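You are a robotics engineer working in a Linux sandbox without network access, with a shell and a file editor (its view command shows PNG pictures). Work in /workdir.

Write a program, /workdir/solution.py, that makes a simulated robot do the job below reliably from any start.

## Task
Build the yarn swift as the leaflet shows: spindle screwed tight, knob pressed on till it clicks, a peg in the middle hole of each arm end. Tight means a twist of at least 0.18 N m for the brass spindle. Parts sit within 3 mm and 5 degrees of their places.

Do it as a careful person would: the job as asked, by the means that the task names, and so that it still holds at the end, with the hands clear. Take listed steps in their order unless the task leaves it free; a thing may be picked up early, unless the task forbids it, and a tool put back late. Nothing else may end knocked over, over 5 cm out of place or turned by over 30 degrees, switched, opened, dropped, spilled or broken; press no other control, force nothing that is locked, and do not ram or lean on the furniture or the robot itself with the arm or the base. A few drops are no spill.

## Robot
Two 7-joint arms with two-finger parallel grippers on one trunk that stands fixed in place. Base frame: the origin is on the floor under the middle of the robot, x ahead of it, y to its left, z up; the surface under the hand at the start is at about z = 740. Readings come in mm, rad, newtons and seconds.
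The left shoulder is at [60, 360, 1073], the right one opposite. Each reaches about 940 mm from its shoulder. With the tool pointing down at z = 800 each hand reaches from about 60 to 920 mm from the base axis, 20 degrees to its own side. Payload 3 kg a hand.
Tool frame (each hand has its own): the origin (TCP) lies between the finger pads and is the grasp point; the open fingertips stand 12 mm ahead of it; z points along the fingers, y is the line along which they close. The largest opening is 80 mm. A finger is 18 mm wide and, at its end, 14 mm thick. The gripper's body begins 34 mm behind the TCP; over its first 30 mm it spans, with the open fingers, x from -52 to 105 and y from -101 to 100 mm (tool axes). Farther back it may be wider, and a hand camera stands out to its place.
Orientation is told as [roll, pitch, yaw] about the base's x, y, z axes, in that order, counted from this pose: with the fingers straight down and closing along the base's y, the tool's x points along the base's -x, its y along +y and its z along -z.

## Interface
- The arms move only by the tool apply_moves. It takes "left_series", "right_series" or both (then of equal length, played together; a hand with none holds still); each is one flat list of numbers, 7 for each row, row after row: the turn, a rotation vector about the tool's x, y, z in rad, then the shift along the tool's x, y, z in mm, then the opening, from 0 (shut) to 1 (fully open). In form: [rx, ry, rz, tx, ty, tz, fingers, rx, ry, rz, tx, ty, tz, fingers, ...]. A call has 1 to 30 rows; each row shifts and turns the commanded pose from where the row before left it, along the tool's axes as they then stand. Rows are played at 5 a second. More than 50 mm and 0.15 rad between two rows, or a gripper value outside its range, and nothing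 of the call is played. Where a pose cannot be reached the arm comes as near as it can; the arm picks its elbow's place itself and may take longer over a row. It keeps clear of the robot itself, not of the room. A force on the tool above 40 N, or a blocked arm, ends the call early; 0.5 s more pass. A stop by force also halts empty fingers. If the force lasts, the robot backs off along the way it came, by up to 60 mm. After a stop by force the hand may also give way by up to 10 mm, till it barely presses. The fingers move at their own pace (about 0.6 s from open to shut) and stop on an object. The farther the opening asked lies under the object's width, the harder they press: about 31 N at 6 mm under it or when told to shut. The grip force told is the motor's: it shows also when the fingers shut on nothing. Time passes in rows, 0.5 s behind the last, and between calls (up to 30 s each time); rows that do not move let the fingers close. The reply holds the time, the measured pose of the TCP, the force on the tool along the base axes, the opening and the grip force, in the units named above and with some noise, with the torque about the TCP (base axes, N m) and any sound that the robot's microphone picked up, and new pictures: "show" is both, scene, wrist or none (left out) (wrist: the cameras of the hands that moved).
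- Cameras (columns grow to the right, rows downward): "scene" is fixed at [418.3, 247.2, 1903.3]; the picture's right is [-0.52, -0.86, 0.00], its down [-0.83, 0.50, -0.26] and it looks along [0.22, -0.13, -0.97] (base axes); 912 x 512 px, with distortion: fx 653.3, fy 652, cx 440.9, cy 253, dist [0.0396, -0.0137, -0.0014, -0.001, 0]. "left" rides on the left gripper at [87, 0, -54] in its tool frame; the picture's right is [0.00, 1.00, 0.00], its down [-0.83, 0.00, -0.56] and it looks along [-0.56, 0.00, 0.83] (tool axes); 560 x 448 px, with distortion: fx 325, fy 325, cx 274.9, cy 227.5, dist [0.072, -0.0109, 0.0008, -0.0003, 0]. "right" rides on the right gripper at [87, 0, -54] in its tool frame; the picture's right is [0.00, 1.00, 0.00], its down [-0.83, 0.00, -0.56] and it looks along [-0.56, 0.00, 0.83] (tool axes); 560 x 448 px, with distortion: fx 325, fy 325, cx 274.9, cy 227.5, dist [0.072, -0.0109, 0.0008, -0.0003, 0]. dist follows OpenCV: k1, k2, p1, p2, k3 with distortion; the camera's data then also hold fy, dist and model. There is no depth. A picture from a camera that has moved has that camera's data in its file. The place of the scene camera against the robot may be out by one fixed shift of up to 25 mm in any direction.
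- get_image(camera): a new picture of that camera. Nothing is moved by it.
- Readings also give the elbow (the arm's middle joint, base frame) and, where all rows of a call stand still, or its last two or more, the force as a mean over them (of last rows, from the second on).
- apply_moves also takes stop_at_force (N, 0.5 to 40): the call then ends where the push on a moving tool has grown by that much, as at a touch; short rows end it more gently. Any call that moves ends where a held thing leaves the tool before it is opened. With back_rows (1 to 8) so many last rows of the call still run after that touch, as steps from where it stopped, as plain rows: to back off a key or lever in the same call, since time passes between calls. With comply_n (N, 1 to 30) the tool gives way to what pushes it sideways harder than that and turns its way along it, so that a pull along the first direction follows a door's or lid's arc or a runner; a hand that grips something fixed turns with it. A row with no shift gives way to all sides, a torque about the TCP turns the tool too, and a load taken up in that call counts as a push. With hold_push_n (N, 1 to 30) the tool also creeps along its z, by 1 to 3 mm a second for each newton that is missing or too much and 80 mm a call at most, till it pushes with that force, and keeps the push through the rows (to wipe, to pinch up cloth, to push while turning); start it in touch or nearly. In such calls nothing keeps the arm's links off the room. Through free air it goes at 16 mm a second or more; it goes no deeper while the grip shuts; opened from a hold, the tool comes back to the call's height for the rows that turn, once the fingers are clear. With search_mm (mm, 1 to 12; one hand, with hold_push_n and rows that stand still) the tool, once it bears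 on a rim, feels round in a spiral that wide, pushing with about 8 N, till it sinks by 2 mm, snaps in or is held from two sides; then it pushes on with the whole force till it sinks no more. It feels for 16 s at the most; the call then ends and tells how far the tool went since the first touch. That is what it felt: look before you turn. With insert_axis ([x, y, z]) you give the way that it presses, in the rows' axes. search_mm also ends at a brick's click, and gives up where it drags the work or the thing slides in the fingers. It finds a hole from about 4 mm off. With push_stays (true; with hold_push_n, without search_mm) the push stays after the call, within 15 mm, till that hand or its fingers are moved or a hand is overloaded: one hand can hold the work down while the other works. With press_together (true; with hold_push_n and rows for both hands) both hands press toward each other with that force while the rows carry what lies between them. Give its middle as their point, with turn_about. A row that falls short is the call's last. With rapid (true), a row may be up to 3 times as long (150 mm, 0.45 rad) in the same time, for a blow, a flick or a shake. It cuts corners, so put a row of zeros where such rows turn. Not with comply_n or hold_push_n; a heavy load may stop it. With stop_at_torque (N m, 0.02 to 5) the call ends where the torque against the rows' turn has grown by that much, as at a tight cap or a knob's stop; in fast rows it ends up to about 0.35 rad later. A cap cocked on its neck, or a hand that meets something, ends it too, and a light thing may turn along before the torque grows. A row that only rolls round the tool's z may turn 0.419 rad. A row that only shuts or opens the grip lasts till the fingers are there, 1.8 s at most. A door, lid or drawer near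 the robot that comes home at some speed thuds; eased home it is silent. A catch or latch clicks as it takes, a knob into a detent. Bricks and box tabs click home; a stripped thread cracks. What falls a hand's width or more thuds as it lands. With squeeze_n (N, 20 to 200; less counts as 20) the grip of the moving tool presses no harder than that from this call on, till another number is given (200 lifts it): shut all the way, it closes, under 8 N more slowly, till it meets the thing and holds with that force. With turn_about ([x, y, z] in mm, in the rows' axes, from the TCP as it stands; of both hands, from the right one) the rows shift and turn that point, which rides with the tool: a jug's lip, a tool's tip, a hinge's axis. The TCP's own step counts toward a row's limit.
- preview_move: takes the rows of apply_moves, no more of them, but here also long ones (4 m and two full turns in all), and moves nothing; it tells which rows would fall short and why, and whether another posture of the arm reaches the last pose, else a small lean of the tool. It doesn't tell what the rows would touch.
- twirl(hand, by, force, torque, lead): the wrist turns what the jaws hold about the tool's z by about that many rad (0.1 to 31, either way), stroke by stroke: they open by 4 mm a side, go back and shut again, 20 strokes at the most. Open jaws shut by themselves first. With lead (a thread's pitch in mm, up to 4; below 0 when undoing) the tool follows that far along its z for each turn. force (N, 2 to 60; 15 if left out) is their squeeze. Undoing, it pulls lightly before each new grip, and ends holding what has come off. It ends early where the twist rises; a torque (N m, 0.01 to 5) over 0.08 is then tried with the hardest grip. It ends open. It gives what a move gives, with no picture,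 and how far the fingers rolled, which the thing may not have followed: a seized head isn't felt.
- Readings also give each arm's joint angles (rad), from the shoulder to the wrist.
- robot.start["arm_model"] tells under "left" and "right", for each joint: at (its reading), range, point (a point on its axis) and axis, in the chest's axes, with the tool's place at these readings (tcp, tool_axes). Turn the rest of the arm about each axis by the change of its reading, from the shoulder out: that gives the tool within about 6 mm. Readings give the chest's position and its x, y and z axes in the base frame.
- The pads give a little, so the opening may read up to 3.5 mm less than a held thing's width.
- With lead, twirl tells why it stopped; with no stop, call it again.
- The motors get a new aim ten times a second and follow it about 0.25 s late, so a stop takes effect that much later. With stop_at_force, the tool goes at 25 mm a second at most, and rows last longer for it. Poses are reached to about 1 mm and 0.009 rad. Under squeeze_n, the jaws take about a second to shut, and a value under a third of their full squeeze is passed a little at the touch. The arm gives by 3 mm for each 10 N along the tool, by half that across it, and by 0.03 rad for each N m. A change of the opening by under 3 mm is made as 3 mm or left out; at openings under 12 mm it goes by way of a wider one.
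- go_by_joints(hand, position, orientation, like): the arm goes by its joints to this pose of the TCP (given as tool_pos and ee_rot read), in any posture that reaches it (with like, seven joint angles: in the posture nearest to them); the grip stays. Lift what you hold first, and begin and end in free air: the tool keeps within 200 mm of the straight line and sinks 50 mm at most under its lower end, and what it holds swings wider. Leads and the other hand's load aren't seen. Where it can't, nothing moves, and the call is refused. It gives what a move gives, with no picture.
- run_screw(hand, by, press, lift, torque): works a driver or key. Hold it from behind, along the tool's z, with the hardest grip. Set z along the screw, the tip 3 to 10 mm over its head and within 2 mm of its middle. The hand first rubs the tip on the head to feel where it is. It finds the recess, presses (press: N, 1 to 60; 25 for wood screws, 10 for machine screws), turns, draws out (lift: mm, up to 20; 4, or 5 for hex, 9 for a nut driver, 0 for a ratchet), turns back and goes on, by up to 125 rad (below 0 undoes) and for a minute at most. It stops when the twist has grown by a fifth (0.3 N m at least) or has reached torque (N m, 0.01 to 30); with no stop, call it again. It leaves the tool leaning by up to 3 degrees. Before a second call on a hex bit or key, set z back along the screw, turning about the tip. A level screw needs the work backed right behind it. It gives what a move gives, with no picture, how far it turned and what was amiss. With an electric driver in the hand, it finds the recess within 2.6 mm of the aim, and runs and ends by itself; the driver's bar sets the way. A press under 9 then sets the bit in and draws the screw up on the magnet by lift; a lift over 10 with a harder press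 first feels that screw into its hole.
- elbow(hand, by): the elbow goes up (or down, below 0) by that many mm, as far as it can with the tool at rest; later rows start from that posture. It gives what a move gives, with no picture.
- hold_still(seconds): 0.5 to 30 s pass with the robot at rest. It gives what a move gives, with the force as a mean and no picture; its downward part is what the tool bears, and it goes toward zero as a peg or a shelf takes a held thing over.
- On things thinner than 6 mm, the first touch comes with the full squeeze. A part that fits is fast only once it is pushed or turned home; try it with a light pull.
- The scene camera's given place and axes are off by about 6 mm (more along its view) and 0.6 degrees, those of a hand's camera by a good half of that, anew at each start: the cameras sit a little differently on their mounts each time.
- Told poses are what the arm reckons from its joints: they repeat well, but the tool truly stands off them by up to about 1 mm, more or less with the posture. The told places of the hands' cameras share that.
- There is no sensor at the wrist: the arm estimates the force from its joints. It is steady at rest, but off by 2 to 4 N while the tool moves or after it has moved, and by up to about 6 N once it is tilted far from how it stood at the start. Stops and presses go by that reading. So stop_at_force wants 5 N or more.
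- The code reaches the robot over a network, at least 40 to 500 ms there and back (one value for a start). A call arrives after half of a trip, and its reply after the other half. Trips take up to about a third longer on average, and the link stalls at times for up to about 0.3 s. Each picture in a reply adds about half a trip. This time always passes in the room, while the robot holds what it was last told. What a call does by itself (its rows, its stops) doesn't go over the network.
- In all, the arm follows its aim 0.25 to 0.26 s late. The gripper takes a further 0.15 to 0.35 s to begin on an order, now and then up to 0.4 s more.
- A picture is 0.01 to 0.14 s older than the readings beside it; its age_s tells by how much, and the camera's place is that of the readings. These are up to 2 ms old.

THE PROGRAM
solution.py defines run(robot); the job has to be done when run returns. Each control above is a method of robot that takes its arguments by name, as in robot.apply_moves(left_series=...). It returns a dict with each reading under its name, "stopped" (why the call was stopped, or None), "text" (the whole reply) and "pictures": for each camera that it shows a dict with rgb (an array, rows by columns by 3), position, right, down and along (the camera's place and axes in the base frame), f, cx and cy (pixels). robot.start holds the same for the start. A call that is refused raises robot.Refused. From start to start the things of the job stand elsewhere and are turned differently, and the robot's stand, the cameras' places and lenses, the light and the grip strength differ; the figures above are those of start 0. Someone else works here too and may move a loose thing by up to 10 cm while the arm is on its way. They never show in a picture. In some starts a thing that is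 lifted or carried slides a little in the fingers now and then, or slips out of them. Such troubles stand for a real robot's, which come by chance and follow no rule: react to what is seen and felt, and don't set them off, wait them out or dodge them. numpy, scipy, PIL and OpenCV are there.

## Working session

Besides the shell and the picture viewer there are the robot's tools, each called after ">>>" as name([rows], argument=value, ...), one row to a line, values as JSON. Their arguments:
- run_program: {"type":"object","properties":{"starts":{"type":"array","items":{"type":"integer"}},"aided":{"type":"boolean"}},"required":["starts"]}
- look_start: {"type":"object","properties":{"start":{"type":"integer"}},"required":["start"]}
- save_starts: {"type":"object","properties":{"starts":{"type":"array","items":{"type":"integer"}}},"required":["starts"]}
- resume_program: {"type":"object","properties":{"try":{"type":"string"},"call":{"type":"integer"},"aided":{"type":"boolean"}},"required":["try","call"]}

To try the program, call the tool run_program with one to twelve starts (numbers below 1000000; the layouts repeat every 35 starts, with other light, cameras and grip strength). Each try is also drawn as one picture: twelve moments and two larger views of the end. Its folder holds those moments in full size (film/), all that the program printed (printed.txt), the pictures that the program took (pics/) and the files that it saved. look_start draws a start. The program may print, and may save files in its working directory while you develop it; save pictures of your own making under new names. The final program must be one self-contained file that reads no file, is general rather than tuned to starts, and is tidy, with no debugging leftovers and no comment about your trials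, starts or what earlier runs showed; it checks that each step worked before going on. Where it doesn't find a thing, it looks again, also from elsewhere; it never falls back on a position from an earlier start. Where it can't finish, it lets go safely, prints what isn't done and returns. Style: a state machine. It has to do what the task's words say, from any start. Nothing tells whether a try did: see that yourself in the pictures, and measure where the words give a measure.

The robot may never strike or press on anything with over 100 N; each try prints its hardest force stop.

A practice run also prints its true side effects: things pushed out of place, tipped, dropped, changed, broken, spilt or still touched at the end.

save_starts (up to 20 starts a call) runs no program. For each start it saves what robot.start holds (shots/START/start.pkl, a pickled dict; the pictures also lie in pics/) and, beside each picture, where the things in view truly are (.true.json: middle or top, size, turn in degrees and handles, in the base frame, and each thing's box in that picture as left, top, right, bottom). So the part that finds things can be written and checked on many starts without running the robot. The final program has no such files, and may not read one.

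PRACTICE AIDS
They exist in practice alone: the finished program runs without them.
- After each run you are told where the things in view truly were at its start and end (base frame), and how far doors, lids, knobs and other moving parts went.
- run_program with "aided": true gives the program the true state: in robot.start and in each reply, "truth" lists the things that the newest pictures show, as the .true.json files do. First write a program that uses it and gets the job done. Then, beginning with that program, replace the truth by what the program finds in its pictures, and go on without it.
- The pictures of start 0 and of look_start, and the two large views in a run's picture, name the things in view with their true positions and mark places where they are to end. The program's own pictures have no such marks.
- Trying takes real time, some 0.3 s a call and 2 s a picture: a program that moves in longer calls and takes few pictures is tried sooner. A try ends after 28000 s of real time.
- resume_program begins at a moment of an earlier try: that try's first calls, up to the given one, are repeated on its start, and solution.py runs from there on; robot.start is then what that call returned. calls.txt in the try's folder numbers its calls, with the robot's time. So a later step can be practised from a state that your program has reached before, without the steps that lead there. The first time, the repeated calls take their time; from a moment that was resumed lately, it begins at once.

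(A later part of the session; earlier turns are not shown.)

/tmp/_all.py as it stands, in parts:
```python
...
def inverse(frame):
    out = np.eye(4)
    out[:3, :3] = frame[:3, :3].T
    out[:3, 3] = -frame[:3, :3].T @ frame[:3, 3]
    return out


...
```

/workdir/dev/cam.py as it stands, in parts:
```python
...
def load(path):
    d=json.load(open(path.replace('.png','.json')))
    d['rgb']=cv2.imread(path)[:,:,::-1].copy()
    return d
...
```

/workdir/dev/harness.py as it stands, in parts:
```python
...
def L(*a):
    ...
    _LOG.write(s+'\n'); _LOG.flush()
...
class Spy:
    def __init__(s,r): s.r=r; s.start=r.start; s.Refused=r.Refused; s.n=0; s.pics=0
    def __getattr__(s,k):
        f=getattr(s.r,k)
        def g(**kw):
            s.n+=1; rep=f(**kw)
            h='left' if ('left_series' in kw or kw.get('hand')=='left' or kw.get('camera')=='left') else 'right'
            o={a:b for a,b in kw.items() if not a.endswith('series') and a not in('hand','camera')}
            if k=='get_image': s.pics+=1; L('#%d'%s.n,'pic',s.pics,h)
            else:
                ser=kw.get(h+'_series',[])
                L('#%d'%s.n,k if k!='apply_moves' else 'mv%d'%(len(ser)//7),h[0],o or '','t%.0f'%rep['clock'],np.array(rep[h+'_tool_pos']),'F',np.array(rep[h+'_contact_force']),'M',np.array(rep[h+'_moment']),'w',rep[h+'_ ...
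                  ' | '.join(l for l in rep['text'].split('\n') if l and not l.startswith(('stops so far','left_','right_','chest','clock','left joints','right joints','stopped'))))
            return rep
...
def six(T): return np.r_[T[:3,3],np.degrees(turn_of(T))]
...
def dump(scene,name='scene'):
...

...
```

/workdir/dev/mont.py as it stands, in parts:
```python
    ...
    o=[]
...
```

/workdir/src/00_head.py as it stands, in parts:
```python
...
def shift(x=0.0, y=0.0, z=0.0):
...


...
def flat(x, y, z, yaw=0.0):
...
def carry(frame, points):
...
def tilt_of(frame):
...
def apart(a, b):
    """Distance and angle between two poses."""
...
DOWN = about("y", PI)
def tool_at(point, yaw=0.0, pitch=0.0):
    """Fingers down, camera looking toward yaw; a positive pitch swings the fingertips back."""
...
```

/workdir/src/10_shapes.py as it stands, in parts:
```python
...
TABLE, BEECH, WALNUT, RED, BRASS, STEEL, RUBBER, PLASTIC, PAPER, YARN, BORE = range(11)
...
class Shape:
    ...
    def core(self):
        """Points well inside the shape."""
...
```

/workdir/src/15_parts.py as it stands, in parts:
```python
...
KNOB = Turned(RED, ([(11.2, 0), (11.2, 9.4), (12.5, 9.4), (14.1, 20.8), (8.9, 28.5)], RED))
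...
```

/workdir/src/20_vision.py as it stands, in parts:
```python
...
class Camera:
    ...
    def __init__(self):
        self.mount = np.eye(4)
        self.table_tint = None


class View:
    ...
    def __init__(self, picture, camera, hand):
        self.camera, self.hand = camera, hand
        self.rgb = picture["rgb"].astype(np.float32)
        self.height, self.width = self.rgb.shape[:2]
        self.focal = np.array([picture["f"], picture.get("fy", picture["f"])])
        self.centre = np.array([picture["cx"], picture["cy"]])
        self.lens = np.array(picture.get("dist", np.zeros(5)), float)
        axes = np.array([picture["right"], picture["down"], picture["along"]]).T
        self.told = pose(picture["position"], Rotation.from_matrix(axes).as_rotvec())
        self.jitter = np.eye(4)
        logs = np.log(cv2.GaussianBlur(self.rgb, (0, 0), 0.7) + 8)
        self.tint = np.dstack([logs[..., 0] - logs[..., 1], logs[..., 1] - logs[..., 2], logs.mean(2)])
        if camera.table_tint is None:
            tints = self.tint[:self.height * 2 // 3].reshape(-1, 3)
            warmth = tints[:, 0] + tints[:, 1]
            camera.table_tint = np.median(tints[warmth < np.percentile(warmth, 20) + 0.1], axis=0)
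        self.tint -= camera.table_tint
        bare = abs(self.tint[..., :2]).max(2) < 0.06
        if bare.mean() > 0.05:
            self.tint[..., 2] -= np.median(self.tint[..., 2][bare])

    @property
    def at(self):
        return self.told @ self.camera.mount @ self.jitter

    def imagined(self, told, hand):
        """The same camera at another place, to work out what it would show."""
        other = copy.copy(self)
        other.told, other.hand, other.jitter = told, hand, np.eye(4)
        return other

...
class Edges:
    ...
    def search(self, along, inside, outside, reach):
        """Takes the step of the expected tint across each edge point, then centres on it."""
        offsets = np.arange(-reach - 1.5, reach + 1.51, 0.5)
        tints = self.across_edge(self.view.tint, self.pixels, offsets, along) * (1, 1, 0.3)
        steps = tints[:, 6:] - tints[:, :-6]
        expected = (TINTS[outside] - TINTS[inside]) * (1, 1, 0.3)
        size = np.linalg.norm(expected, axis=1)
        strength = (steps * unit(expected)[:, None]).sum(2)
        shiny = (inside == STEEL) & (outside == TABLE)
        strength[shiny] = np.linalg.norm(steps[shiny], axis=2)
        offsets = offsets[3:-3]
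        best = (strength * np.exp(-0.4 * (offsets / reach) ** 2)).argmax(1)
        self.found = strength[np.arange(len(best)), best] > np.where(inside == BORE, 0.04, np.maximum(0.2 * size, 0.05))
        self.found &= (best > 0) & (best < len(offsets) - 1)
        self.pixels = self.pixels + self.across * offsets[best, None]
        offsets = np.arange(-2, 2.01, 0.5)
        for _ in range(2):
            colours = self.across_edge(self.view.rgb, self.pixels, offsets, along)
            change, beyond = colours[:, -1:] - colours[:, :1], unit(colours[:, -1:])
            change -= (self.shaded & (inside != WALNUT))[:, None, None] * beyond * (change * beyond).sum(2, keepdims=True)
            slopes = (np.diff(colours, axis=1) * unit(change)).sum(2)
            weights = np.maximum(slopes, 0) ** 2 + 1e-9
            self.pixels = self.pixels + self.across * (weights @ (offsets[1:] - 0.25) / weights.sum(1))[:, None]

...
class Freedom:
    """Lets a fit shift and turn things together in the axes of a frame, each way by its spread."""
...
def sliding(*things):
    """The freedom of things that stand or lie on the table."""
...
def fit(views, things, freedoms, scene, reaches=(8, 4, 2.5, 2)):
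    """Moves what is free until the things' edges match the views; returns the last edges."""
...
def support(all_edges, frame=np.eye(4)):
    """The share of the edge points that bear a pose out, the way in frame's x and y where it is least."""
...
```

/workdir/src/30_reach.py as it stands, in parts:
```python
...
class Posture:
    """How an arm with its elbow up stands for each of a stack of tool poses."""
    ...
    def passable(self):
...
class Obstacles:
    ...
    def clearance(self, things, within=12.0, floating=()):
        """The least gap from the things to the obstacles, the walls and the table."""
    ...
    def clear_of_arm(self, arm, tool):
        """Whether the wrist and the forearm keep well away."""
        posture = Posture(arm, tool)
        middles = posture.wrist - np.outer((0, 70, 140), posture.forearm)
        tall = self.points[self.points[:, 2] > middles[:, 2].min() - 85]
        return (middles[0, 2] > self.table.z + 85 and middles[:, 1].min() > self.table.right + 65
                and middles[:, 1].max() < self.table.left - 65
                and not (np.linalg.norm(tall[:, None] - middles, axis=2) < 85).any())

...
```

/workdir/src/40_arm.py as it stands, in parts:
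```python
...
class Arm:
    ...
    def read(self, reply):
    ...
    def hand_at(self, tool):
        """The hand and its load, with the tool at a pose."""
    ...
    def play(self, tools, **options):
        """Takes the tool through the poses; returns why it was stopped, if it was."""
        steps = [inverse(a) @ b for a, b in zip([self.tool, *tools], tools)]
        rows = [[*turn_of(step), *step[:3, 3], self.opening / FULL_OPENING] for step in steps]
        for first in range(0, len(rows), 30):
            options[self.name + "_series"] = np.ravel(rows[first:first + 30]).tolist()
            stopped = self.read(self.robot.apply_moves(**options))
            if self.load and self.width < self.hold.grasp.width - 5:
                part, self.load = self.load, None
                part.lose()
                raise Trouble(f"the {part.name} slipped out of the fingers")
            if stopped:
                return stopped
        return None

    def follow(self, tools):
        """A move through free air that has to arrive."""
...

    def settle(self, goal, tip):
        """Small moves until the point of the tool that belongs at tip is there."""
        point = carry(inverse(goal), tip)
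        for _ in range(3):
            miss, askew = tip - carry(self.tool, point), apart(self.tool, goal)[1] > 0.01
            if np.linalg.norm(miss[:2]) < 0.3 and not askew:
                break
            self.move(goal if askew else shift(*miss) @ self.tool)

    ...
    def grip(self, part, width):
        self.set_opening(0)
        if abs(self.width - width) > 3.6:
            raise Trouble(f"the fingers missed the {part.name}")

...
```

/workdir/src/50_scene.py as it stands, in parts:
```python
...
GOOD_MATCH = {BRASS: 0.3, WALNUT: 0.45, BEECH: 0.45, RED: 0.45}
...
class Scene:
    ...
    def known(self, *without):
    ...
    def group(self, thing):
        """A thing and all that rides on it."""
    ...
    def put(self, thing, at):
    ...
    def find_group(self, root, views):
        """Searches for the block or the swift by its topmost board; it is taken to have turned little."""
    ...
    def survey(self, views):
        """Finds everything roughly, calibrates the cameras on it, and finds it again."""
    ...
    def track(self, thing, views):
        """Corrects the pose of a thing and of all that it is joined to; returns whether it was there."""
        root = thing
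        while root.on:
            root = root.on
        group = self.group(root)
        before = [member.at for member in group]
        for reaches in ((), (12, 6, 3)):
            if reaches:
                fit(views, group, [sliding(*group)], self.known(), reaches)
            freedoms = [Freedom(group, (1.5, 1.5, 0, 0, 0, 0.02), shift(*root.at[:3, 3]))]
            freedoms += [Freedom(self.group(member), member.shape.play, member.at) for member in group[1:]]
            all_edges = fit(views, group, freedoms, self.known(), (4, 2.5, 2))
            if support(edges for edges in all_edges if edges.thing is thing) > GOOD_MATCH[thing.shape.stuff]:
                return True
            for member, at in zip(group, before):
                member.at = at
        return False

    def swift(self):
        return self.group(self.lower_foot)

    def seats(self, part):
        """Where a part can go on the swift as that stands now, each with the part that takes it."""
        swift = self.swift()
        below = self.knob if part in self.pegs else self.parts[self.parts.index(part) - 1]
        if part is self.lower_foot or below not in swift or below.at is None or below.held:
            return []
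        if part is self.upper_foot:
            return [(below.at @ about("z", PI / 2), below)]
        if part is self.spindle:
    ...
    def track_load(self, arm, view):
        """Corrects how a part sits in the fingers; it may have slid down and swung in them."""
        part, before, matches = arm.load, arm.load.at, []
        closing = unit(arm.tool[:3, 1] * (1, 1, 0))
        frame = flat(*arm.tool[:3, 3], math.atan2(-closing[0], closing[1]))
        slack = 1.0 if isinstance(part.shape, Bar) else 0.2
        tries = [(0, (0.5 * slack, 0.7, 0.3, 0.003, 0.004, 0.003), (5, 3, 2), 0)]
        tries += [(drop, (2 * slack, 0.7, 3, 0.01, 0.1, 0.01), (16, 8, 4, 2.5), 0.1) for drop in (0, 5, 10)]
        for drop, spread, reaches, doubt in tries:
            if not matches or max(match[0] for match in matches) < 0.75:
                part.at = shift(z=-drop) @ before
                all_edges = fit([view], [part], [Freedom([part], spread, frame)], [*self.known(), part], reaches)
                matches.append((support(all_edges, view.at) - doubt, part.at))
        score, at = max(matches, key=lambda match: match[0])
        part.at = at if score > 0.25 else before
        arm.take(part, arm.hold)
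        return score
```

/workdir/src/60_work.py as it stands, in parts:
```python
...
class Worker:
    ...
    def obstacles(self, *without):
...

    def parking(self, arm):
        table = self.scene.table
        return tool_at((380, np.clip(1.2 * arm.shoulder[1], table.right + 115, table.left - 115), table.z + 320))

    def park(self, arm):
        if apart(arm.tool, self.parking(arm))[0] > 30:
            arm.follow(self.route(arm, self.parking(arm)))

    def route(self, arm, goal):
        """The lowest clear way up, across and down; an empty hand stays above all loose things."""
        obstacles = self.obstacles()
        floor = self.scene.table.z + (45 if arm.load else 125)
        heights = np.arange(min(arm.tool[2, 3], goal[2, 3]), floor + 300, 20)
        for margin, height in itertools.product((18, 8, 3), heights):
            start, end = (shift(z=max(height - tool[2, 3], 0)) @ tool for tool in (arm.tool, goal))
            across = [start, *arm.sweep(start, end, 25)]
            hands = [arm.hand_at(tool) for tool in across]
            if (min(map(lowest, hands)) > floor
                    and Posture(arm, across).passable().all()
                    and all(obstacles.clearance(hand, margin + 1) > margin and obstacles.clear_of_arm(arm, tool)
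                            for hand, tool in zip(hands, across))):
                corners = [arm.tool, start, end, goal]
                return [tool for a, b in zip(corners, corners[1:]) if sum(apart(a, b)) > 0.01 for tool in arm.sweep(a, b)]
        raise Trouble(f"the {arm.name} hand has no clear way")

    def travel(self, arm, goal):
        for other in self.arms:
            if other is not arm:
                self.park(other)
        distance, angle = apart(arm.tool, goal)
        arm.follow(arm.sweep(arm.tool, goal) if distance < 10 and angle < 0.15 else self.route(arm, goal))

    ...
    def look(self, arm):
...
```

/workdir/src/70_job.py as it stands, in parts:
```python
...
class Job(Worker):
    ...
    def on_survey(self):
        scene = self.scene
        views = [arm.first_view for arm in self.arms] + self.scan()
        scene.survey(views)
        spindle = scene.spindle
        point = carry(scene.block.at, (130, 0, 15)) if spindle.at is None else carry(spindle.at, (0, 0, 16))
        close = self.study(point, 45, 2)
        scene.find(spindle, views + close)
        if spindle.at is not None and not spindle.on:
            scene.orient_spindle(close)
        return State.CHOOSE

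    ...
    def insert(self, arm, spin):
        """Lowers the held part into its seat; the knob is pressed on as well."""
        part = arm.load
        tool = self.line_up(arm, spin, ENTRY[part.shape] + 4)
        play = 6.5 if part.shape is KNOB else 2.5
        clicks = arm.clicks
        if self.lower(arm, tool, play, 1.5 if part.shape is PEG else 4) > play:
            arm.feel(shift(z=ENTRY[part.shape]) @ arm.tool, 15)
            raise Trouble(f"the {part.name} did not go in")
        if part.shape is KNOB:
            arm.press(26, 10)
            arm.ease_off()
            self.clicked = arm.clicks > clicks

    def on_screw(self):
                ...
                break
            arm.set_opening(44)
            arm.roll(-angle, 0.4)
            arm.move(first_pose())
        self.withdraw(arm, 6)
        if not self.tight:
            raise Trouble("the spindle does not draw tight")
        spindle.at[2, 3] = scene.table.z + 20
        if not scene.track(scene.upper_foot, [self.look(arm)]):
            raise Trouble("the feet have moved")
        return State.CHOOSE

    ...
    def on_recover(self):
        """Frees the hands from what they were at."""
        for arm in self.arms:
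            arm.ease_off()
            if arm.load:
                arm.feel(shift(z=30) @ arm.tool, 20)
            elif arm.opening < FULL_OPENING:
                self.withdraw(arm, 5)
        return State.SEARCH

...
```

View /tmp/a.png

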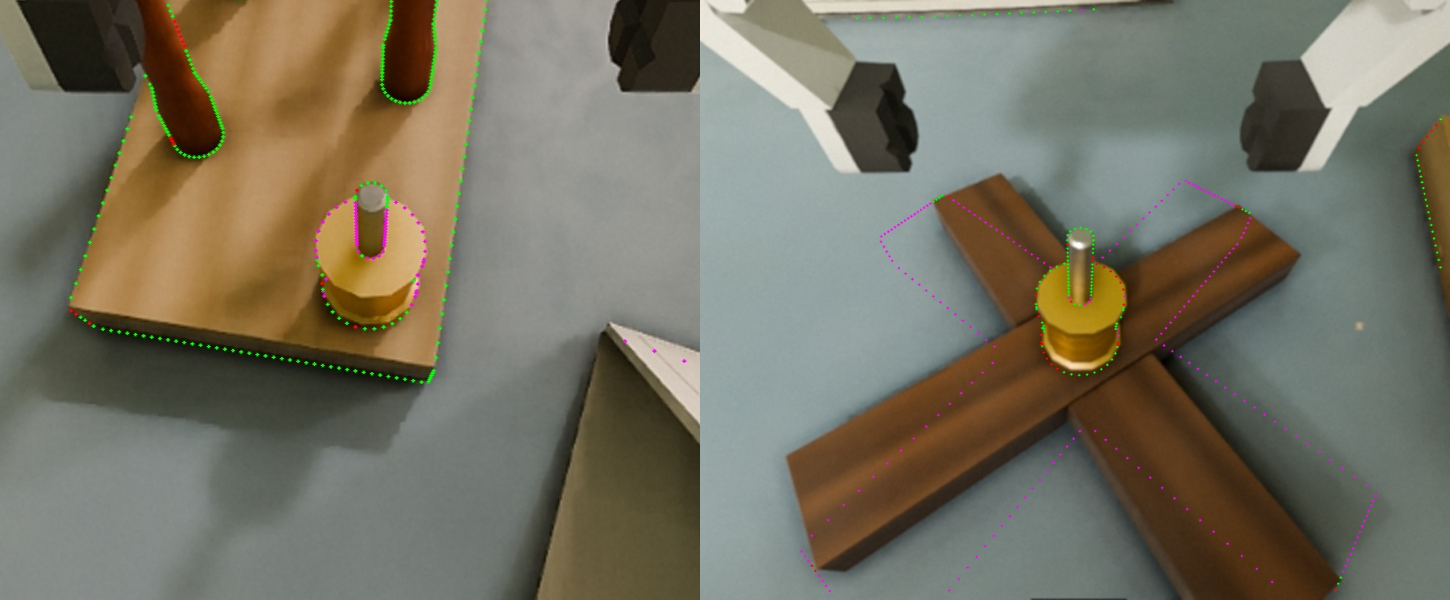

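```bash
cd /workdir && python - <<'EOF'
import pickle,numpy as np
for n in range(35):
    d=pickle.load(open(f'survey/lay{n}.pkl','rb')); t=d['table']
    ins=t[1]; xs=300+3*np.flatnonzero(ins.max(1)>0)
    print(n,'%.0f..%.0f x%d..%d'%(t[3],t[2],xs.min(),xs.max()),end=' | ')
EOF
cat > solution.py <<'EOF'
def run(robot):
    def mv(rows,**k):
        return robot.apply_moves(left_series=[float(x) for r in rows for x in r],**k)
    out=[]
    for k in range(10):
        r=mv([[0,0,0,0,0,-4,0]]*5,stop_at_force=25); r=mv([[0,0,0,0,0,-20,0]]*2+[[0]*7]*15)
        out.append(r['left_gripper_width'])
        if r['left_gripper_width']<35: break
        mv([[0,0,0,0,0,20,0]]*3); mv([[0,0,0,0,0,0,0.75]]); mv([[0]*7])
    print(out)
EOF
```

```text
0 -555..744 x429..1146 | 1 -702..597 x480..1197 | 2 -639..645 x528..1197 | 3 -543..738 x432..1149 | 4 -648..645 x432..1146 | 5 -549..738 x426..1197 | 6 -648..648 x528..1197 | 7 -600..702 x426..1146 | 8 -657..648 x432..1161 | 9 -549..732 x429..1128 | 10 -549..738 x483..1197 | 11 -543..741 x531..1197 | 12 -552..756 x432..1170 | 13 -501..780 x429..1143 | 14 -606..702 x429..1164 | 15 -654..642 x480..1197 | 16 -546..735 x480..1182 | 17 -654..645 x426..1152 | 18 -696..603 x435..1149 | 19 -651..651 x429..1134 | 20 -651..660 x429..1143 | 21 -699..594 x528..1197 | 22 -549..738 x474..1197 | 23 -603..699 x429..1152 | 24 -552..747 x483..1197 | 25 -696..603 x480..1197 | 26 -495..780 x429..1143 | 27 -648..651 x474..1188 | 28 -693..597 x531..1197 | 29 -651..651 x483..1197 | 30 -645..645 x480..1197 | 31 -501..762 x435..1146 | 32 -600..705 x432..1158 | 33 -600..702 x531..1197 | 34 -603..699 x432..1149 | 
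```

>>> resume_program(try="022_start4", call=58)

```text
start 4: the program ran to its end; ended at 141 s after 2 calls; force stops 0; side effects: none; picture: runs/023_start4/film.png
truly, at the start (base frame, mm): 
truly, at the end (base frame, mm): 
[0.0]
```

```bash
cd /workdir && cat > solution.py <<'EOF'
import cv2, numpy as np
def run(robot):
    def mv(rows,**k):
        return robot.apply_moves(left_series=[float(x) for r in rows for x in r],**k)
    ims=[]
    for k in range(8):
        r=mv([[0,0,0,0,0,-4,0]]*2,show='wrist')
        print(r['left_tool_pos'][2],r['left_gripper_width'],r['left_gripper_force'],r['left_contact_force'][2],(r['stopped'] or '')[:70])
        ims.append(cv2.resize(r['pictures']['left']['rgb'][::-1,::-1,::-1],None,fx=.6,fy=.6))
    cv2.imwrite('m.png',np.vstack([np.hstack(ims[:4]),np.hstack(ims[4:])]))
EOF
```

```text
(no output)
```

>>> resume_program(try="022_start4", call=58)

```text
start 4: the program ran to its end; ended at 148 s after 8 calls; force stops 0; side effects: sw foot is still touched; picture: runs/024_start4/film.png
truly, at the start (base frame, mm): 
truly, at the end (base frame, mm): 
762.2 39.8 23.1 -1.6 
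769.8 39.8 23.2 -1.9 
778.7 39.8 23.3 -1.3 
786.6 39.8 23.3 -1.8 
794.7 39.8 23.4 -2.4 
802.4 39.8 22.8 -2.6 
810.4 39.8 23.1 -2.2 
818.4 39.8 23.0 -1.9
```

```bash
cd /workdir && df -h . | tail -1 && du -sh runs && python - <<'EOF'
def sub(path, old, new, count=1):
    s=open(path).read(); assert old in s, (path, old[:60]); open(path,'w').write(s.replace(old,new,count))
def between(path, a, b, new):
    s=open(path).read(); i=s.index(a); j=s.index(b,i) if b else len(s); open(path,'w').write(s[:i]+new+s[j:])
H='dev/harness.py'
sub(H,"s.n=0; s.pics=0\n","s.n=0; s.pics=0; s.f=open('replies.pkl','wb'); s.save(r.start)\n    def save(s,rep):\n        d=dict(rep); d['pictures']={k:{a:b for a,b in p.items() if a!='rgb'} for k,p in (rep.get('pictures') or {}).items()}; pickle.dump(d,s.f); s.f.flush()\n")
sub(H,"s.n+=1; rep=f(**kw)\n","s.n+=1\n            try: rep=f(**kw)\n            except s.Refused as e: s.save({'refused':str(e)}); L('#%d'%s.n,k,'REFUSED',str(e)[:200]); raise\n            s.save(rep)\n")
open('dev/replay.py','w').write('''"""replay(run, upto) -> namespace of the current build, after replaying a recorded try"""
import pickle,os,sys,glob,cv2,numpy as np,traceback
class End(BaseException): pass
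class Replay:
    class Refused(Exception): pass
    def __init__(s,d,upto):
        s.d=d; s.R=[]; s.n=0; s.upto=upto
        with open(d+'/replies.pkl','rb') as f:
            try:
                while True: s.R.append(pickle.load(f))
            except EOFError: pass
        s.start=s.get(0)
    def get(s,n):
        r=s.R[n]
        if 'refused' in r: raise s.Refused(r['refused'])
        for k,p in r['pictures'].items(): p['rgb']=cv2.imread(f'{s.d}/pics/{n:03d}_{k}.png')[:,:,::-1]
        return r
    def __getattr__(s,k):
        def g(**kw):
            s.n+=1
            if s.n>=len(s.R) or s.n>s.upto: raise End()
            r=s.get(s.n)
            if (k=='get_image')!=('left_tool_pos' not in r): print('diverged at',s.n); raise End()
            return r
        return g
def replay(run,upto=10**6,patch=None):
    d=os.path.abspath('/workdir/runs/'+run); os.makedirs('/tmp/rp',exist_ok=True); os.chdir('/tmp/rp')
    src=''.join(open(f).read() for f in sorted(glob.glob('/workdir/src/[0-9]*.py')))+open('/workdir/dev/harness.py').read()
    open('/tmp/rp/sol.py','w').write(src); ns={'__name__':'sol'}; exec(compile(src,'/tmp/rp/sol.py','exec'),ns)
    if patch: patch(ns)
    try: ns['run'](Replay(d,upto))
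    except End: pass
    return ns
''')
V='src/20_vision.py'
sub(V,'''        shiny = (inside == STEEL) & (outside == TABLE)
''','''        shiny = (np.isin(inside, METALS) | np.isin(outside, METALS)) & (size < 0.7)
''')
sub('src/10_shapes.py','TINTS = ','METALS = (BRASS, STEEL)\nTINTS = ')
sub('src/50_scene.py','(16, 8, 4, 2.5), 0.1)','(16, 8, 4, 2.5), 0.15)')
J='src/70_job.py'
sub(J,'''        if not scene.track(scene.upper_foot, [self.look(arm)]):
            raise''','''        views = [self.look(arm)]
        if not (scene.track(scene.upper_foot, views) or scene.find_group(scene.lower_foot, views)):
            raise''')
sub(J,"play = 6.5 if part.shape is KNOB else 2.5","play = 6 if part.shape is KNOB else 4")
W='src/60_work.py'
between(W,'    def parking','    def route','''    def parking(self, arm):
        """Beside the work, with the upper arm upright."""
        table = self.scene.table
        return tool_at((450, np.clip(1.2 * arm.shoulder[1], table.right + 115, table.left - 115), table.z + 215))

    def park(self, arm):
        """Takes an arm out of the way, and there undoes any twist of its upper arm."""
        if apart(arm.tool, self.parking(arm))[0] > 30:
            arm.follow(self.route(arm, self.parking(arm)))
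        if abs(arm.joints[2]) > 0.6:
            arm.untwist()

''')
sub(W,'''            if other is not arm:
                self.park(other)''','''            if other is not arm or abs(arm.joints[2]) > 1.5:
                self.park(other)''')
sub('src/40_arm.py','''    def settle(self''','''    def untwist(self):
        """Trades the upper arm's twist for a turn of the shoulder; the tool stays where it is."""
        self.read(self.robot.elbow(hand=self.name, by=200))
        like = self.joints * (1, 0, 0, 1, 1, 1, 1) + np.eye(7)[0] * self.joints[2]
        angles = Rotation.from_matrix((self.tool @ inverse(DOWN))[:3, :3]).as_euler("xyz")
        self.read(self.robot.go_by_joints(hand=self.name, position=self.tool[:3, 3].tolist(),
                                          orientation=angles.tolist(), like=like.tolist()))

    def settle(self''')
sub('src/30_reach.py','''        return (middles[0, 2] > self.table.z + 85 and''','''        across = -np.sign(arm.shoulder[1]) * tool[1, 3]
        return (across < 220 and middles[0, 2] > self.table.z + 85 and''')
EOF
python - <<'EOF'
import numpy as np
T=np.array([[0, 0, 0], [0.27, 0.42, 0.15], [0.45, 0.5, -0.7], [0.8, 0.7, -0.4],
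                  [0.25, 0.7, 0.2], [0.05, 0.1, 0.1], [0.08, 0.08, -1.2], [0.08, 0.08, 0.3],
                  [0.12, 0.12, 0.45], [-0.6, 0.05, -0.1], [0.3, 0.4, -2.5]])*(1,1,.3)
print(np.linalg.norm(T-T[4],axis=1).round(2),np.linalg.norm(T-T[5],axis=1).round(2))
EOF
./mk harness
```

```text
/dev/vda        252G  2.5G   79G   3% /
824M	runs
[0.75 0.28 0.39 0.58 0.   0.63 0.77 0.64 0.6  1.07 0.87] [0.12 0.39 0.61 0.97 0.63 0.   0.39 0.07 0.13 0.65 0.87]
```

```bash
cd /workdir && python - <<'EOF'
def sub(path, old, new, count=1):
    s=open(path).read(); assert old in s, (path, old[:60]); open(path,'w').write(s.replace(old,new,count))
sub('src/20_vision.py','strength[shiny] = np.linalg.norm(steps[shiny], axis=2)','strength[shiny] = np.maximum(strength[shiny], 0.8 * np.linalg.norm(steps[shiny], axis=2))')
EOF
./mk harness
```

```text
(no output)
```

>>> run_program(starts=[1,5,7,8])

```text
start 1: the program ran to its end; ended at 68 s after 27 calls; force stops 0; side effects: none; picture: runs/025_start1/film.png
truly, at the start (base frame, mm): 
truly, at the end (base frame, mm): 
survey: the right hand has no clear way
search: the right hand has no clear way
search: the right hand has no clear way
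search: the right hand has no clear way
search: the right hand has no clear way
search: the right hand has no clear way
search: the right hand has no clear way
search: the right hand has no clear way
search: the right hand has no clear way
search: the right hand has no clear way
Not done: a upper foot is not fitted; a spindle is not fitted; a lower arm is not fitted; a upper arm is not fitted; a knob is not fitted; a peg is not fitted; a peg is not fitted; a peg is not fitted; a peg is not fitted; the spindle is not tight; the knob has not clicked; the last check was not passed

start 5: the program ran to its end; ended at 580 s after 325 calls; force stops 0; side effects: none; picture: runs/025_start5/film.png
truly, at the start (base frame, mm): 
truly, at the end (base frame, mm): lower foot middle [513.0, 89.0, 750.0], turned -172.0 degrees; upper foot middle [513.0, 89.0, 750.0], turned -82.0 degrees; swift arm middle [513.0, 89.0, 801.0], turned 8.0 degrees; swift arm middle [513.0, 89.0, 801.0], turned -82.0 degrees; yarn peg middle [622.0, 105.0, 844.0], turned -81.0 degrees; yarn peg middle [529.0, -20.0, 844.0], turned -66.0 degrees; yarn peg middle [497.0, 198.0, 844.0], turned -22.0 degrees; yarn peg middle [404.0, 73.0, 844.0], turned -51.0 degrees; top knob middle [513.0, 89.0, 828.0], turned -176.0 degrees
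pick: the fingers missed the knob
The yarn swift is built.

start 7: the program ran to its end; ended at 586 s after 310 calls; force stops 0; side effects: none; picture: runs/025_start7/film.png
truly, at the start (base frame, mm): 
truly, at the end (base frame, mm): lower foot middle [575.0, 59.0, 750.0], turned -76.0 degrees; upper foot middle [574.0, 59.0, 750.0], turned -166.0 degrees; swift arm middle [575.0, 59.0, 801.0], turned 14.0 degrees; swift arm middle [575.0, 59.0, 801.0], turned -76.0 degrees; yarn peg middle [681.0, 86.0, 844.0], turned -62.0 degrees; yarn peg middle [548.0, 166.0, 844.0], turned -136.0 degrees; yarn peg middle [468.0, 32.0, 844.0], turned -61.0 degrees; top knob middle [575.0, 59.0, 828.0], turned 47.0 degrees; peg block middle [610.0, -144.0, 752.0], turned -93.0 degrees
The yarn swift is built.

start 8: the program ran to its end; ended at 438 s after 186 calls; force stops 0; side effects: none; picture: runs/025_start8/film.png
truly, at the start (base frame, mm): 
truly, at the end (base frame, mm): 
pick: the fingers missed the spindle
pick: the fingers missed the spindle
pick: the fingers missed the spindle
pick: the fingers missed the spindle
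pick: the fingers missed the spindle
pick: the fingers missed the spindle
pick: the fingers missed the spindle
pick: the fingers missed the spindle
pick: the fingers missed the spindle
pick: the fingers missed the spindle
Not done: a spindle is not fitted; a lower arm is not fitted; a upper arm is not fitted; a knob is not fitted; a peg is not fitted; a peg is not fitted; a peg is not fitted; a peg is not fitted; the spindle is not tight; the knob has not clicked; the last check was not passed
```

```bash
cd /workdir && grep -B14 -m1 "!! the fingers missed the sp" runs/025_start8/log.txt | grep -v err | cut -c1-170; cat > dev/r1.py <<'EOF'
from replay import *
ns=replay('025_start1',26); globals().update(ns); J=ns['JOB']
for t in J.scene.known(): print(t.name,six(t.at).round(0))
tb=J.scene.table; print(tb.z,tb.left,tb.right)
a=J.arms[1]; ob=J.obstacles(); print(Posture(a,a.tool).passable(),vars(Posture(a,a.tool)),ob.clearance(a.hand_at(a.tool),30),ob.clear_of_arm(a,a.tool))
EOF
cd dev && OMP_NUM_THREADS=1 python r1.py
```

```text
   track lower foot True 0.91/77 sup 0.6 vague 0.27 d [ 0.   -0.01  0.  ] [0. 0. 0.]
== on_choose upper foot
== on_pick spindle
   plan spindle r(4,17|w31 l15 g6 c6) ~ r(4,17|w31 l15 g10 c2)
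#69 mv13 l  t163 [451.4 432.7 954.5] F [ 0.1 -1.3  0.9] M [ 0.29 -0.08 -0.16] w 79.9 q [ 0.06 -0.27 -0.26]  
#70 mv15 r  t167 [ 892.7 -311.7  829. ] F [0.3 0.7 2. ] M [-0.05  0.04 -0.08] w 79.9 q [ 0.1   1.15 -0.09]  
#71 pic 22 right
   track spindle True 0.39/104 sup 0.34 vague 0.12 d [-0.95  1.04  0.  ] [1.38 0.   0.  ]
#72 mv4 r  t169 [ 891.2 -312.1  829.5] F [0.7 0.2 1.7] M [-0.02  0.1  -0.09] w 42.9 q [ 0.1   1.14 -0.08]  
#73 mv14 r {'stop_at_force': 10} t173 [ 891.2 -312.4  759.7] F [ 0.   2.  -0.1] M [-0.11  0.01 -0.09] w 42.9 q [ 0.09  1.31 -0.07]  
#74 mv1 r  t175 [ 891.2 -312.5  760. ] F [ 0.1  1.5 -0.2] M [-0.12  0.02 -0.13] w 27.3 q [ 0.09  1.31 -0.07]  
!! the fingers missed the spindle[ WARN:0@0.389] global loadsave.cpp:275 findDecoder imread_('/workdir/runs/025_start1/pics/006_left.png'): can't open/read file: check file path/integrity
Traceback (most recent call last):
  File "/workdir/dev/r1.py", line 2, in <module>
    ns=replay('025_start1',26); globals().update(ns); J=ns['JOB']
  File "/workdir/dev/replay.py", line 31, in replay
    try: ns['run'](Replay(d,upto))
         ~~~~~~~~~^^^^^^^^^^^^^^^^
  File "/tmp/rp/sol.py", line 1906, in run
    SPY=Spy(robot); _run(SPY)
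                    ~~~~^^^^^
  File "/tmp/rp/sol.py", line 1839, in run
    Job(robot).run()
    ~~~~~~~~~~~~~~^^
  File "/tmp/rp/sol.py", line 1605, in run
    state = getattr(self, "on_" + state.name.lower())()
  File "/tmp/rp/sol.py", line 1912, in g
    try: r=f(s)
           ~^^^
  File "/tmp/rp/sol.py", line 1617, in on_survey
    views = [arm.first_view for arm in self.arms] + self.scan()
                                                    ~~~~~~~~~^^
  File "/tmp/rp/sol.py", line 1449, in scan
    views.append(self.look(arm))
                 ~~~~~~~~~^^^^^
  File "/tmp/rp/sol.py", line 1429, in look
    view = arm.picture()
  File "/tmp/rp/sol.py", line 1051, in picture
    return self.view_in(self.robot.get_image(camera=self.name))
                        ~~~~~~~~~~~~~~~~~~~~^^^^^^^^^^^^^^^^^^
  File "/tmp/rp/sol.py", line 1859, in g
    try: rep=f(**kw)
             ~^^^^^^
  File "/workdir/dev/replay.py", line 22, in g
    r=s.get(s.n)
  File "/workdir/dev/replay.py", line 16, in get
    for k,p in r['pictures'].items(): p['rgb']=cv2.imread(f'{s.d}/pics/{n:03d}_{k}.png')[:,:,::-1]
                                               ~~~~~~~~~~~~~~~~~~~~~~~~~~~~~~~~~~~~~~~~~^^^^^^^^^^
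TypeError: 'NoneType' object is not subscriptable
```

```bash
cd /workdir && ls runs/025_start1/pics | grep png | tr '\n' ' '; grep "pic " runs/025_start1/log.txt | tr '\n' ' '; ls runs/025_start7/pics | grep png | tail -3 | tr '\n' ' '; grep "pic " runs/025_start7/log.txt | tail -3
```

```text
000_left.png 000_right.png 000_scene.png 007_left.png 009_left.png 012_left.png 015_left.png 017_left.png 021_right.png 024_right.png 026_right.png 029_right.png 031_right.png #6 pic 1 left #8 pic 2 left #10 pic 3 left #12 pic 4 left #14 pic 5 left #17 pic 6 right #19 pic 7 right #21 pic 8 right #23 pic 9 right #25 pic 10 right 347_right.png 349_right.png 352_right.png #304 pic 64 right
#306 pic 65 right
#309 pic 66 right
```

View /workdir/runs/025_start8/o071.jpg

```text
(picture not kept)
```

```bash
cd /workdir && python - <<'EOF'
def sub(path, old, new, count=1):
    s=open(path).read(); assert old in s, (path, old[:60]); open(path,'w').write(s.replace(old,new,count))
def between(path, a, b, new):
    s=open(path).read(); i=s.index(a); j=s.index(b,i) if b else len(s); open(path,'w').write(s[:i]+new+s[j:])
sub('dev/replay.py',"cv2.imread(f'{s.d}/pics/{n:03d}_{k}.png')","cv2.imread(s.files[k].pop(0))")
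sub('dev/replay.py',"        s.start=s.get(0)","        s.files={k:sorted(glob.glob(f'{d}/pics/*_{k}.png'),key=lambda f:int(os.path.basename(f).split('_')[0])) for k in ('left','right','scene')}\n        s.start=s.get(0)")
sub('src/40_arm.py','if abs(self.width - width) > 3.6:','if not width - 5 < self.width < width + 3.5:')
sub('src/40_arm.py','self.width < self.hold.grasp.width - 5:','self.width < self.hold.grasp.width - 6:')
between('src/50_scene.py','        before = [member.at for member in group]','    def swift','''        before = [member.at for member in group]
        best = GOOD_MATCH[thing.shape.stuff], before
        tries = [(0, ()), (0, (12, 6, 3))]
        if isinstance(root.shape, Turned) and tilt_of(root.at) > 1:
            tries += [(turn, (12, 6, 3)) for turn in (0.2, -0.2)]
        for turn, reaches in tries:
            if best[0] < 0.7:
                middle = carry(root.at, root.shape.core.mean(0))
                self.put(root, flat(*middle, turn) @ shift(*-middle) @ root.at)
                if reaches:
                    fit(views, group, [sliding(*group)], self.known(), reaches)
                freedoms = [Freedom(group, (1.5, 1.5, 0, 0, 0, 0.02), shift(*root.at[:3, 3]))]
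                freedoms += [Freedom(self.group(member), member.shape.play, member.at) for member in group[1:]]
                all_edges = fit(views, group, freedoms, self.known(), (4, 2.5, 2))
                score = support(edges for edges in all_edges if edges.thing is thing) - 0.03 * bool(reaches)
                if score > best[0]:
                    best = score, [member.at for member in group]
                for member, at in zip(group, before):
                    member.at = at
        for member, at in zip(group, best[1]):
            member.at = at
        return best[1] is not before

''')
EOF
cd dev && OMP_NUM_THREADS=1 python r1.py; cat > r2.py <<'EOF'
from replay import *
ns=replay('025_start8',71)
EOF
OMP_NUM_THREADS=1 python r2.py; grep "track spindle" /tmp/rp/log.txt
```

```text
survey: the right hand has no clear way
search: the right hand has no clear way
search: the right hand has no clear way
search: the right hand has no clear way
search: the right hand has no clear way
search: the right hand has no clear way
search: the right hand has no clear way
search: the right hand has no clear way
search: the right hand has no clear way
search: the right hand has no clear way
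leaflet [1144.   87.  740.    0.    0.   87.]
block [777. 307. 740.   0.   0.   6.]
upper foot [679. 174. 740.   0.   0.   2.]
lower arm [748. 257. 740.   0.   0.   6.]
peg [698. 334. 764.   0.   0.   6.]
peg [741. 268. 764.   0.   0.   6.]
peg [768. 341. 764.   0.   0.   6.]
peg [810. 276. 764.   0.   0.   6.]
739.6727505445211 603.0 3.0
[ True] {'wrist': array([[ 313.10804937, -386.85610037, 1266.96152377]]), 'stretch': array([319.84284022]), 'forearm': array([[ 0.87654905, -0.09272331, -0.47229667]]), 'bend': array([0.88284425]), 'roll': array([-0.10821716]), 'roll_left': array([2.18515716])} -498.17425255118883 False
   track spindle True 0.80/108 sup 0.79 vague 0.11 d [-0.91  1.76  0.  ] [8.72 0.   0.  ]
```

```bash
cd /workdir && python dev/mont.py /tmp/a.png 6 1 0.4 runs/025_start1/pics/*_left.png runs/025_start1/pics/*_right.png
```

```text
(no output)
```

View /tmp/a.png

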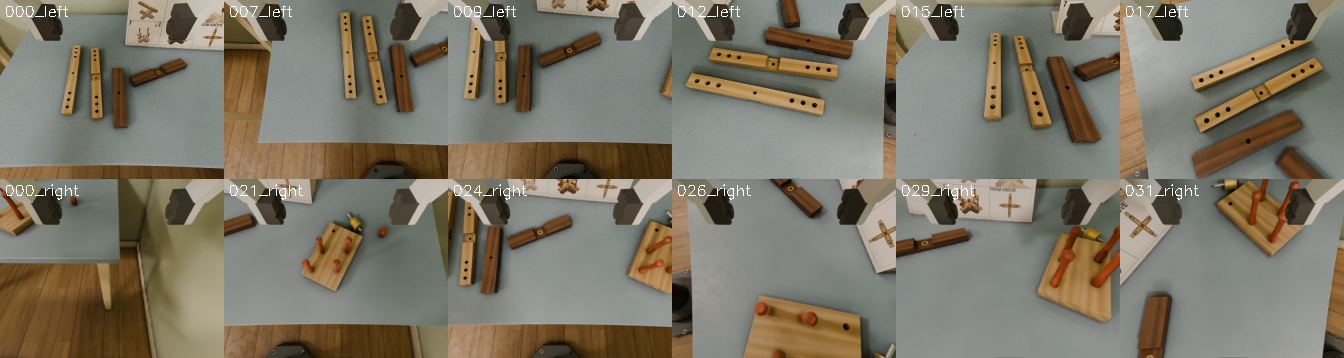

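```bash
cd /workdir && python - <<'EOF'
def sub(path, old, new, count=1):
    s=open(path).read(); assert old in s, (path, old[:60]); open(path,'w').write(s.replace(old,new,count))
def between(path, a, b, new):
    s=open(path).read(); i=s.index(a); j=s.index(b,i) if b else len(s); open(path,'w').write(s[:i]+new+s[j:])
V='src/20_vision.py'
between(V,'        logs = np.log(cv2.Gauss','    @property\n    def at','''
    def raw_tint(self):
        logs = np.log(cv2.GaussianBlur(self.rgb, (0, 0), 0.7) + 8)
        return np.dstack([logs[..., 0] - logs[..., 1], logs[..., 1] - logs[..., 2], logs.mean(2)])

    @cached_property
    def tint(self):
        """Each pixel's tint against that of the bare table."""
        tint = self.raw_tint() - self.camera.table_tint
        bare = abs(tint[..., :2]).max(2) < 0.06
        if bare.mean() > 0.05:
            tint[..., 2] -= np.median(tint[..., 2][bare])
        return tint

''')
sub(V,'''        self.table_tint = None

''','''        self.table_tint = np.zeros(3, np.float32)

    def learn_tint(self, views):
        """The table is the coolest of the colours that fill much of the pictures."""
        tints = np.vstack([view.raw_tint()[:view.height * 2 // 3:3, ::3].reshape(-1, 3) for view in views if view.camera is self])
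        warmth = tints[:, 0] + tints[:, 1]
        self.table_tint = np.median(tints[warmth < np.percentile(warmth, 20) + 0.1], axis=0)

''')
sub('src/70_job.py','''        scene.survey(views)
''','''        for arm in self.arms:
            arm.camera.learn_tint(views)
        scene.survey(views)
''')
EOF
./mk harness; cd dev;  OMP_NUM_THREADS=1 python r1.py 2>&1 | head -14
```

```text
leaflet [919. -65. 740.   0.   0.  -6.]
block [ 689. -354.  740.    0.    0.  -26.]
lower foot [775.  26. 740.   0.   0. 114.]
upper foot [679. 175. 740.   0.   0.   2.]
spindle [ 790. -439.  756.  -25.   87.   25.]
lower arm [748. 257. 740.   0.   0.   6.]
upper arm [764. 342. 740.   0.   0.   3.]
knob [ 771. -523.  740.    0.    0.   -7.]
peg [ 637. -289.  764.    0.    0.  -26.]
peg [ 638. -368.  764.    0.    0.  -26.]
peg [ 700. -320.  764.    0.    0.  -26.]
peg [ 701. -399.  764.    0.    0.  -26.]
740.164790590914 597.0 -702.0
[ True] {'wrist': array([[ 313.10804937, -386.85610037, 1266.96152377]]), 'stretch': array([319.84284022]), 'forearm': array([[ 0.87654905, -0.09272331, -0.47229667]]), 'bend': array([0.88284425]), 'roll': array([-0.10821716]), 'roll_left': array([2.18515716])} 30 True
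```

>>> run_program(starts=[1,8,9,10,12,13,14,15])

```text
start 1: the program ran to its end; ended at 2384 s after 836 calls; force stops 0; side effects: none; picture: runs/026_start1/film.png
truly, at the start (base frame, mm): 
truly, at the end (base frame, mm): 
place: the lower foot slipped out of the fingers
place: the lower arm slipped out of the fingers
search: the lower arm is not to be seen
search: the lower arm is not to be seen
search: the lower arm is not to be seen
search: the lower arm is not to be seen
search: the lower arm is not to be seen
search: the lower arm is not to be seen
search: the lower arm is not to be seen
search: the lower arm is not to be seen
search: the lower arm is not to be seen
Not done: a lower arm is not fitted; a upper arm is not fitted; a knob is not fitted; a peg is not fitted; a peg is not fitted; a peg is not fitted; a peg is not fitted; the knob has not clicked; the last check was not passed

start 8: the program ran to its end; ended at 686 s after 330 calls; force stops 0; side effects: none; picture: runs/026_start8/film.png
truly, at the start (base frame, mm): 
truly, at the end (base frame, mm): lower foot middle [591.0, 106.0, 750.0], turned -102.0 degrees; upper foot middle [591.0, 107.0, 750.0], turned -12.0 degrees; swift arm middle [591.0, 106.0, 801.0], turned -101.0 degrees; swift arm middle [591.0, 106.0, 801.0], turned -11.0 degrees; yarn peg middle [699.0, 85.0, 844.0], turned -40.0 degrees; yarn peg middle [613.0, 214.0, 844.0], turned -87.0 degrees; yarn peg middle [569.0, -2.0, 844.0], turned -131.0 degrees; yarn peg middle [483.0, 127.0, 844.0], turned -71.0 degrees; brass spindle middle [591.0, 106.0, 783.0], turned 79.0 degrees; top knob middle [591.0, 106.0, 828.0], turned 39.0 degrees; peg block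 middle [764.0, -251.0, 752.0], turned -120.0 degrees
pick: the lower arm is not where it was
The yarn swift is built.

start 9: the program ran to its end; ended at 546 s after 294 calls; force stops 0; side effects: none; picture: runs/026_start9/film.png
truly, at the start (base frame, mm): 
truly, at the end (base frame, mm): lower foot middle [577.0, 56.0, 750.0], turned 17.0 degrees; upper foot middle [576.0, 56.0, 750.0], turned -73.0 degrees; swift arm middle [576.0, 56.0, 801.0], turned 17.0 degrees; swift arm middle [576.0, 56.0, 801.0], turned -74.0 degrees; yarn peg middle [681.0, 88.0, 844.0], turned -43.0 degrees; yarn peg middle [607.0, -49.0, 844.0], turned -74.0 degrees; yarn peg middle [545.0, 162.0, 844.0], turned -59.0 degrees; yarn peg middle [471.0, 24.0, 844.0], turned -29.0 degrees; brass spindle middle [577.0, 56.0, 783.0], turned -91.0 degrees; top knob middle [577.0, 56.0, 828.0], turned 165.0 degrees; peg block middle [609.0, -213.0, 752.0], turned -69.0 degrees
The yarn swift is built.

start 10: the program ran to its end; ended at 529 s after 309 calls; force stops 0; side effects: none; picture: runs/026_start10/film.png
truly, at the start (base frame, mm): 
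truly, at the end (base frame, mm): lower foot middle [592.0, 118.0, 750.0], turned -176.0 degrees; upper foot middle [591.0, 118.0, 750.0], turned -86.0 degrees; swift arm middle [592.0, 118.0, 801.0], turned 6.0 degrees; swift arm middle [592.0, 118.0, 801.0], turned -83.0 degrees; yarn peg middle [701.0, 130.0, 844.0], turned -107.0 degrees; yarn peg middle [604.0, 8.0, 844.0], turned -95.0 degrees; yarn peg middle [579.0, 227.0, 844.0], turned -53.0 degrees; yarn peg middle [483.0, 106.0, 844.0], turned -83.0 degrees; brass spindle middle [592.0, 118.0, 783.0], turned 68.0 degrees; top knob middle [592.0, 118.0, 828.0], turned 147.0 degrees; peg block middle [680.0, -110.0, 752.0], turned -117.0 degrees
The yarn swift is built.

start 12: the program ran to its end; ended at 226 s after 119 calls; force stops 0; side effects: none; picture: runs/026_start12/film.png
truly, at the start (base frame, mm): 
truly, at the end (base frame, mm): 
place: the right hand did not get through: out of reach
search: the right hand did not get through: out of reach
search: the right hand did not get through: out of reach
search: the right hand did not get through: out of reach
search: the right hand did not get through: out of reach
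search: the right hand did not get through: out of reach
search: the right hand did not get through: out of reach
search: the right hand did not get through: out of reach
search: the right hand did not get through: out of reach
search: the right hand did not get through: out of reach
Not done: a spindle is not fitted; a lower arm is not fitted; a upper arm is not fitted; a knob is not fitted; a peg is not fitted; a peg is not fitted; a peg is not fitted; a peg is not fitted; the spindle is not tight; the knob has not clicked; the last check was not passed

start 13: the program ran to its end; ended at 748 s after 364 calls; force stops 0; side effects: none; picture: runs/026_start13/film.png
truly, at the start (base frame, mm): 
truly, at the end (base frame, mm): lower foot middle [624.0, 122.0, 750.0], turned -171.0 degrees; upper foot middle [623.0, 123.0, 750.0], turned -81.0 degrees; swift arm middle [624.0, 122.0, 801.0], turned 10.0 degrees; swift arm middle [624.0, 122.0, 801.0], turned -80.0 degrees; yarn peg middle [733.0, 141.0, 844.0], turned -80.0 degrees; yarn peg middle [643.0, 14.0, 844.0], turned -80.0 degrees; yarn peg middle [605.0, 231.0, 844.0], turned -92.0 degrees; yarn peg middle [516.0, 104.0, 844.0], turned -80.0 degrees; brass spindle middle [624.0, 122.0, 783.0], turned -119.0 degrees; top knob middle [624.0, 122.0, 828.0], turned 10.0 degrees; peg block middle [656.0, -108.0, 752.0], turned -104.0 degrees
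place: the lower foot slipped out of the fingers
place: the upper foot is not where it was
place: the upper foot is not where it was
place: the upper foot is not where it was
place: the upper foot is not where it was
pick: the lower arm slipped out of the fingers
The yarn swift is built.

start 14: the program ran to its end; ended at 2159 s after 759 calls; force stops 1, the hardest at 44 N; side effects: none; picture: runs/026_start14/film.png
truly, at the start (base frame, mm): 
truly, at the end (base frame, mm): 
place: the spindle did not go in
place: the spindle did not go in
place: the spindle did not go in
place: the spindle is not seen where it was put
search: the spindle is not to be seen
screw: the spindle is not where it was
search: the spindle is not to be seen
screw: the spindle is not where it was
search: the spindle is not to be seen
screw: the spindle is not where it was
screw: the spindle is not where it was
search: the spindle is not to be seen
screw: the spindle is not where it was
search: the spindle is not to be seen
screw: the spindle is not where it was
search: the spindle is not to be seen
Not done: a spindle is not fitted; a lower arm is not fitted; a upper arm is not fitted; a knob is not fitted; a peg is not fitted; a peg is not fitted; a peg is not fitted; a peg is not fitted; the spindle is not tight; the knob has not clicked; the last check was not passed

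start 15: the program ran to its end; ended at 2307 s after 908 calls; force stops 0; side effects: none; picture: runs/026_start15/film.png
truly, at the start (base frame, mm): 
truly, at the end (base frame, mm): lower foot middle [635.0, 28.0, 750.0], turned 24.0 degrees; upper foot middle [635.0, 28.0, 750.0], turned -66.0 degrees; swift arm middle [635.0, 27.0, 801.0], turned 23.0 degrees; swift arm middle [635.0, 28.0, 801.0], turned -67.0 degrees; yarn peg middle [737.0, 70.0, 844.0], turned -37.0 degrees; yarn peg middle [679.0, -73.0, 844.0], turned -80.0 degrees; yarn peg middle [632.0, 147.0, 782.0], turned -94.0 degrees; yarn peg middle [635.0, -328.0, 798.0], turned -101.0 degrees; brass spindle middle [635.0, 28.0, 783.0], turned -102.0 degrees; top knob middle [635.0, 28.0, 828.0], turned 148.0 degrees; peg block middle [612.0, -288.0, 752.0], turned -101.0 degrees
place: the right hand did not get through: out of reach
place: the right hand did not get through: out of reach
place: the peg is not seen where it was put
search: the peg is not to be seen
pick: no hand can bring the peg to its place
search: the peg is not to be seen
search: the peg is not to be seen
search: the peg is not to be seen
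search: the peg is not to be seen
search: the peg is not to be seen
search: the peg is not to be seen
search: the peg is not to be seen
Not done: a peg is not fitted; a peg is not fitted; the last check was not passed
```

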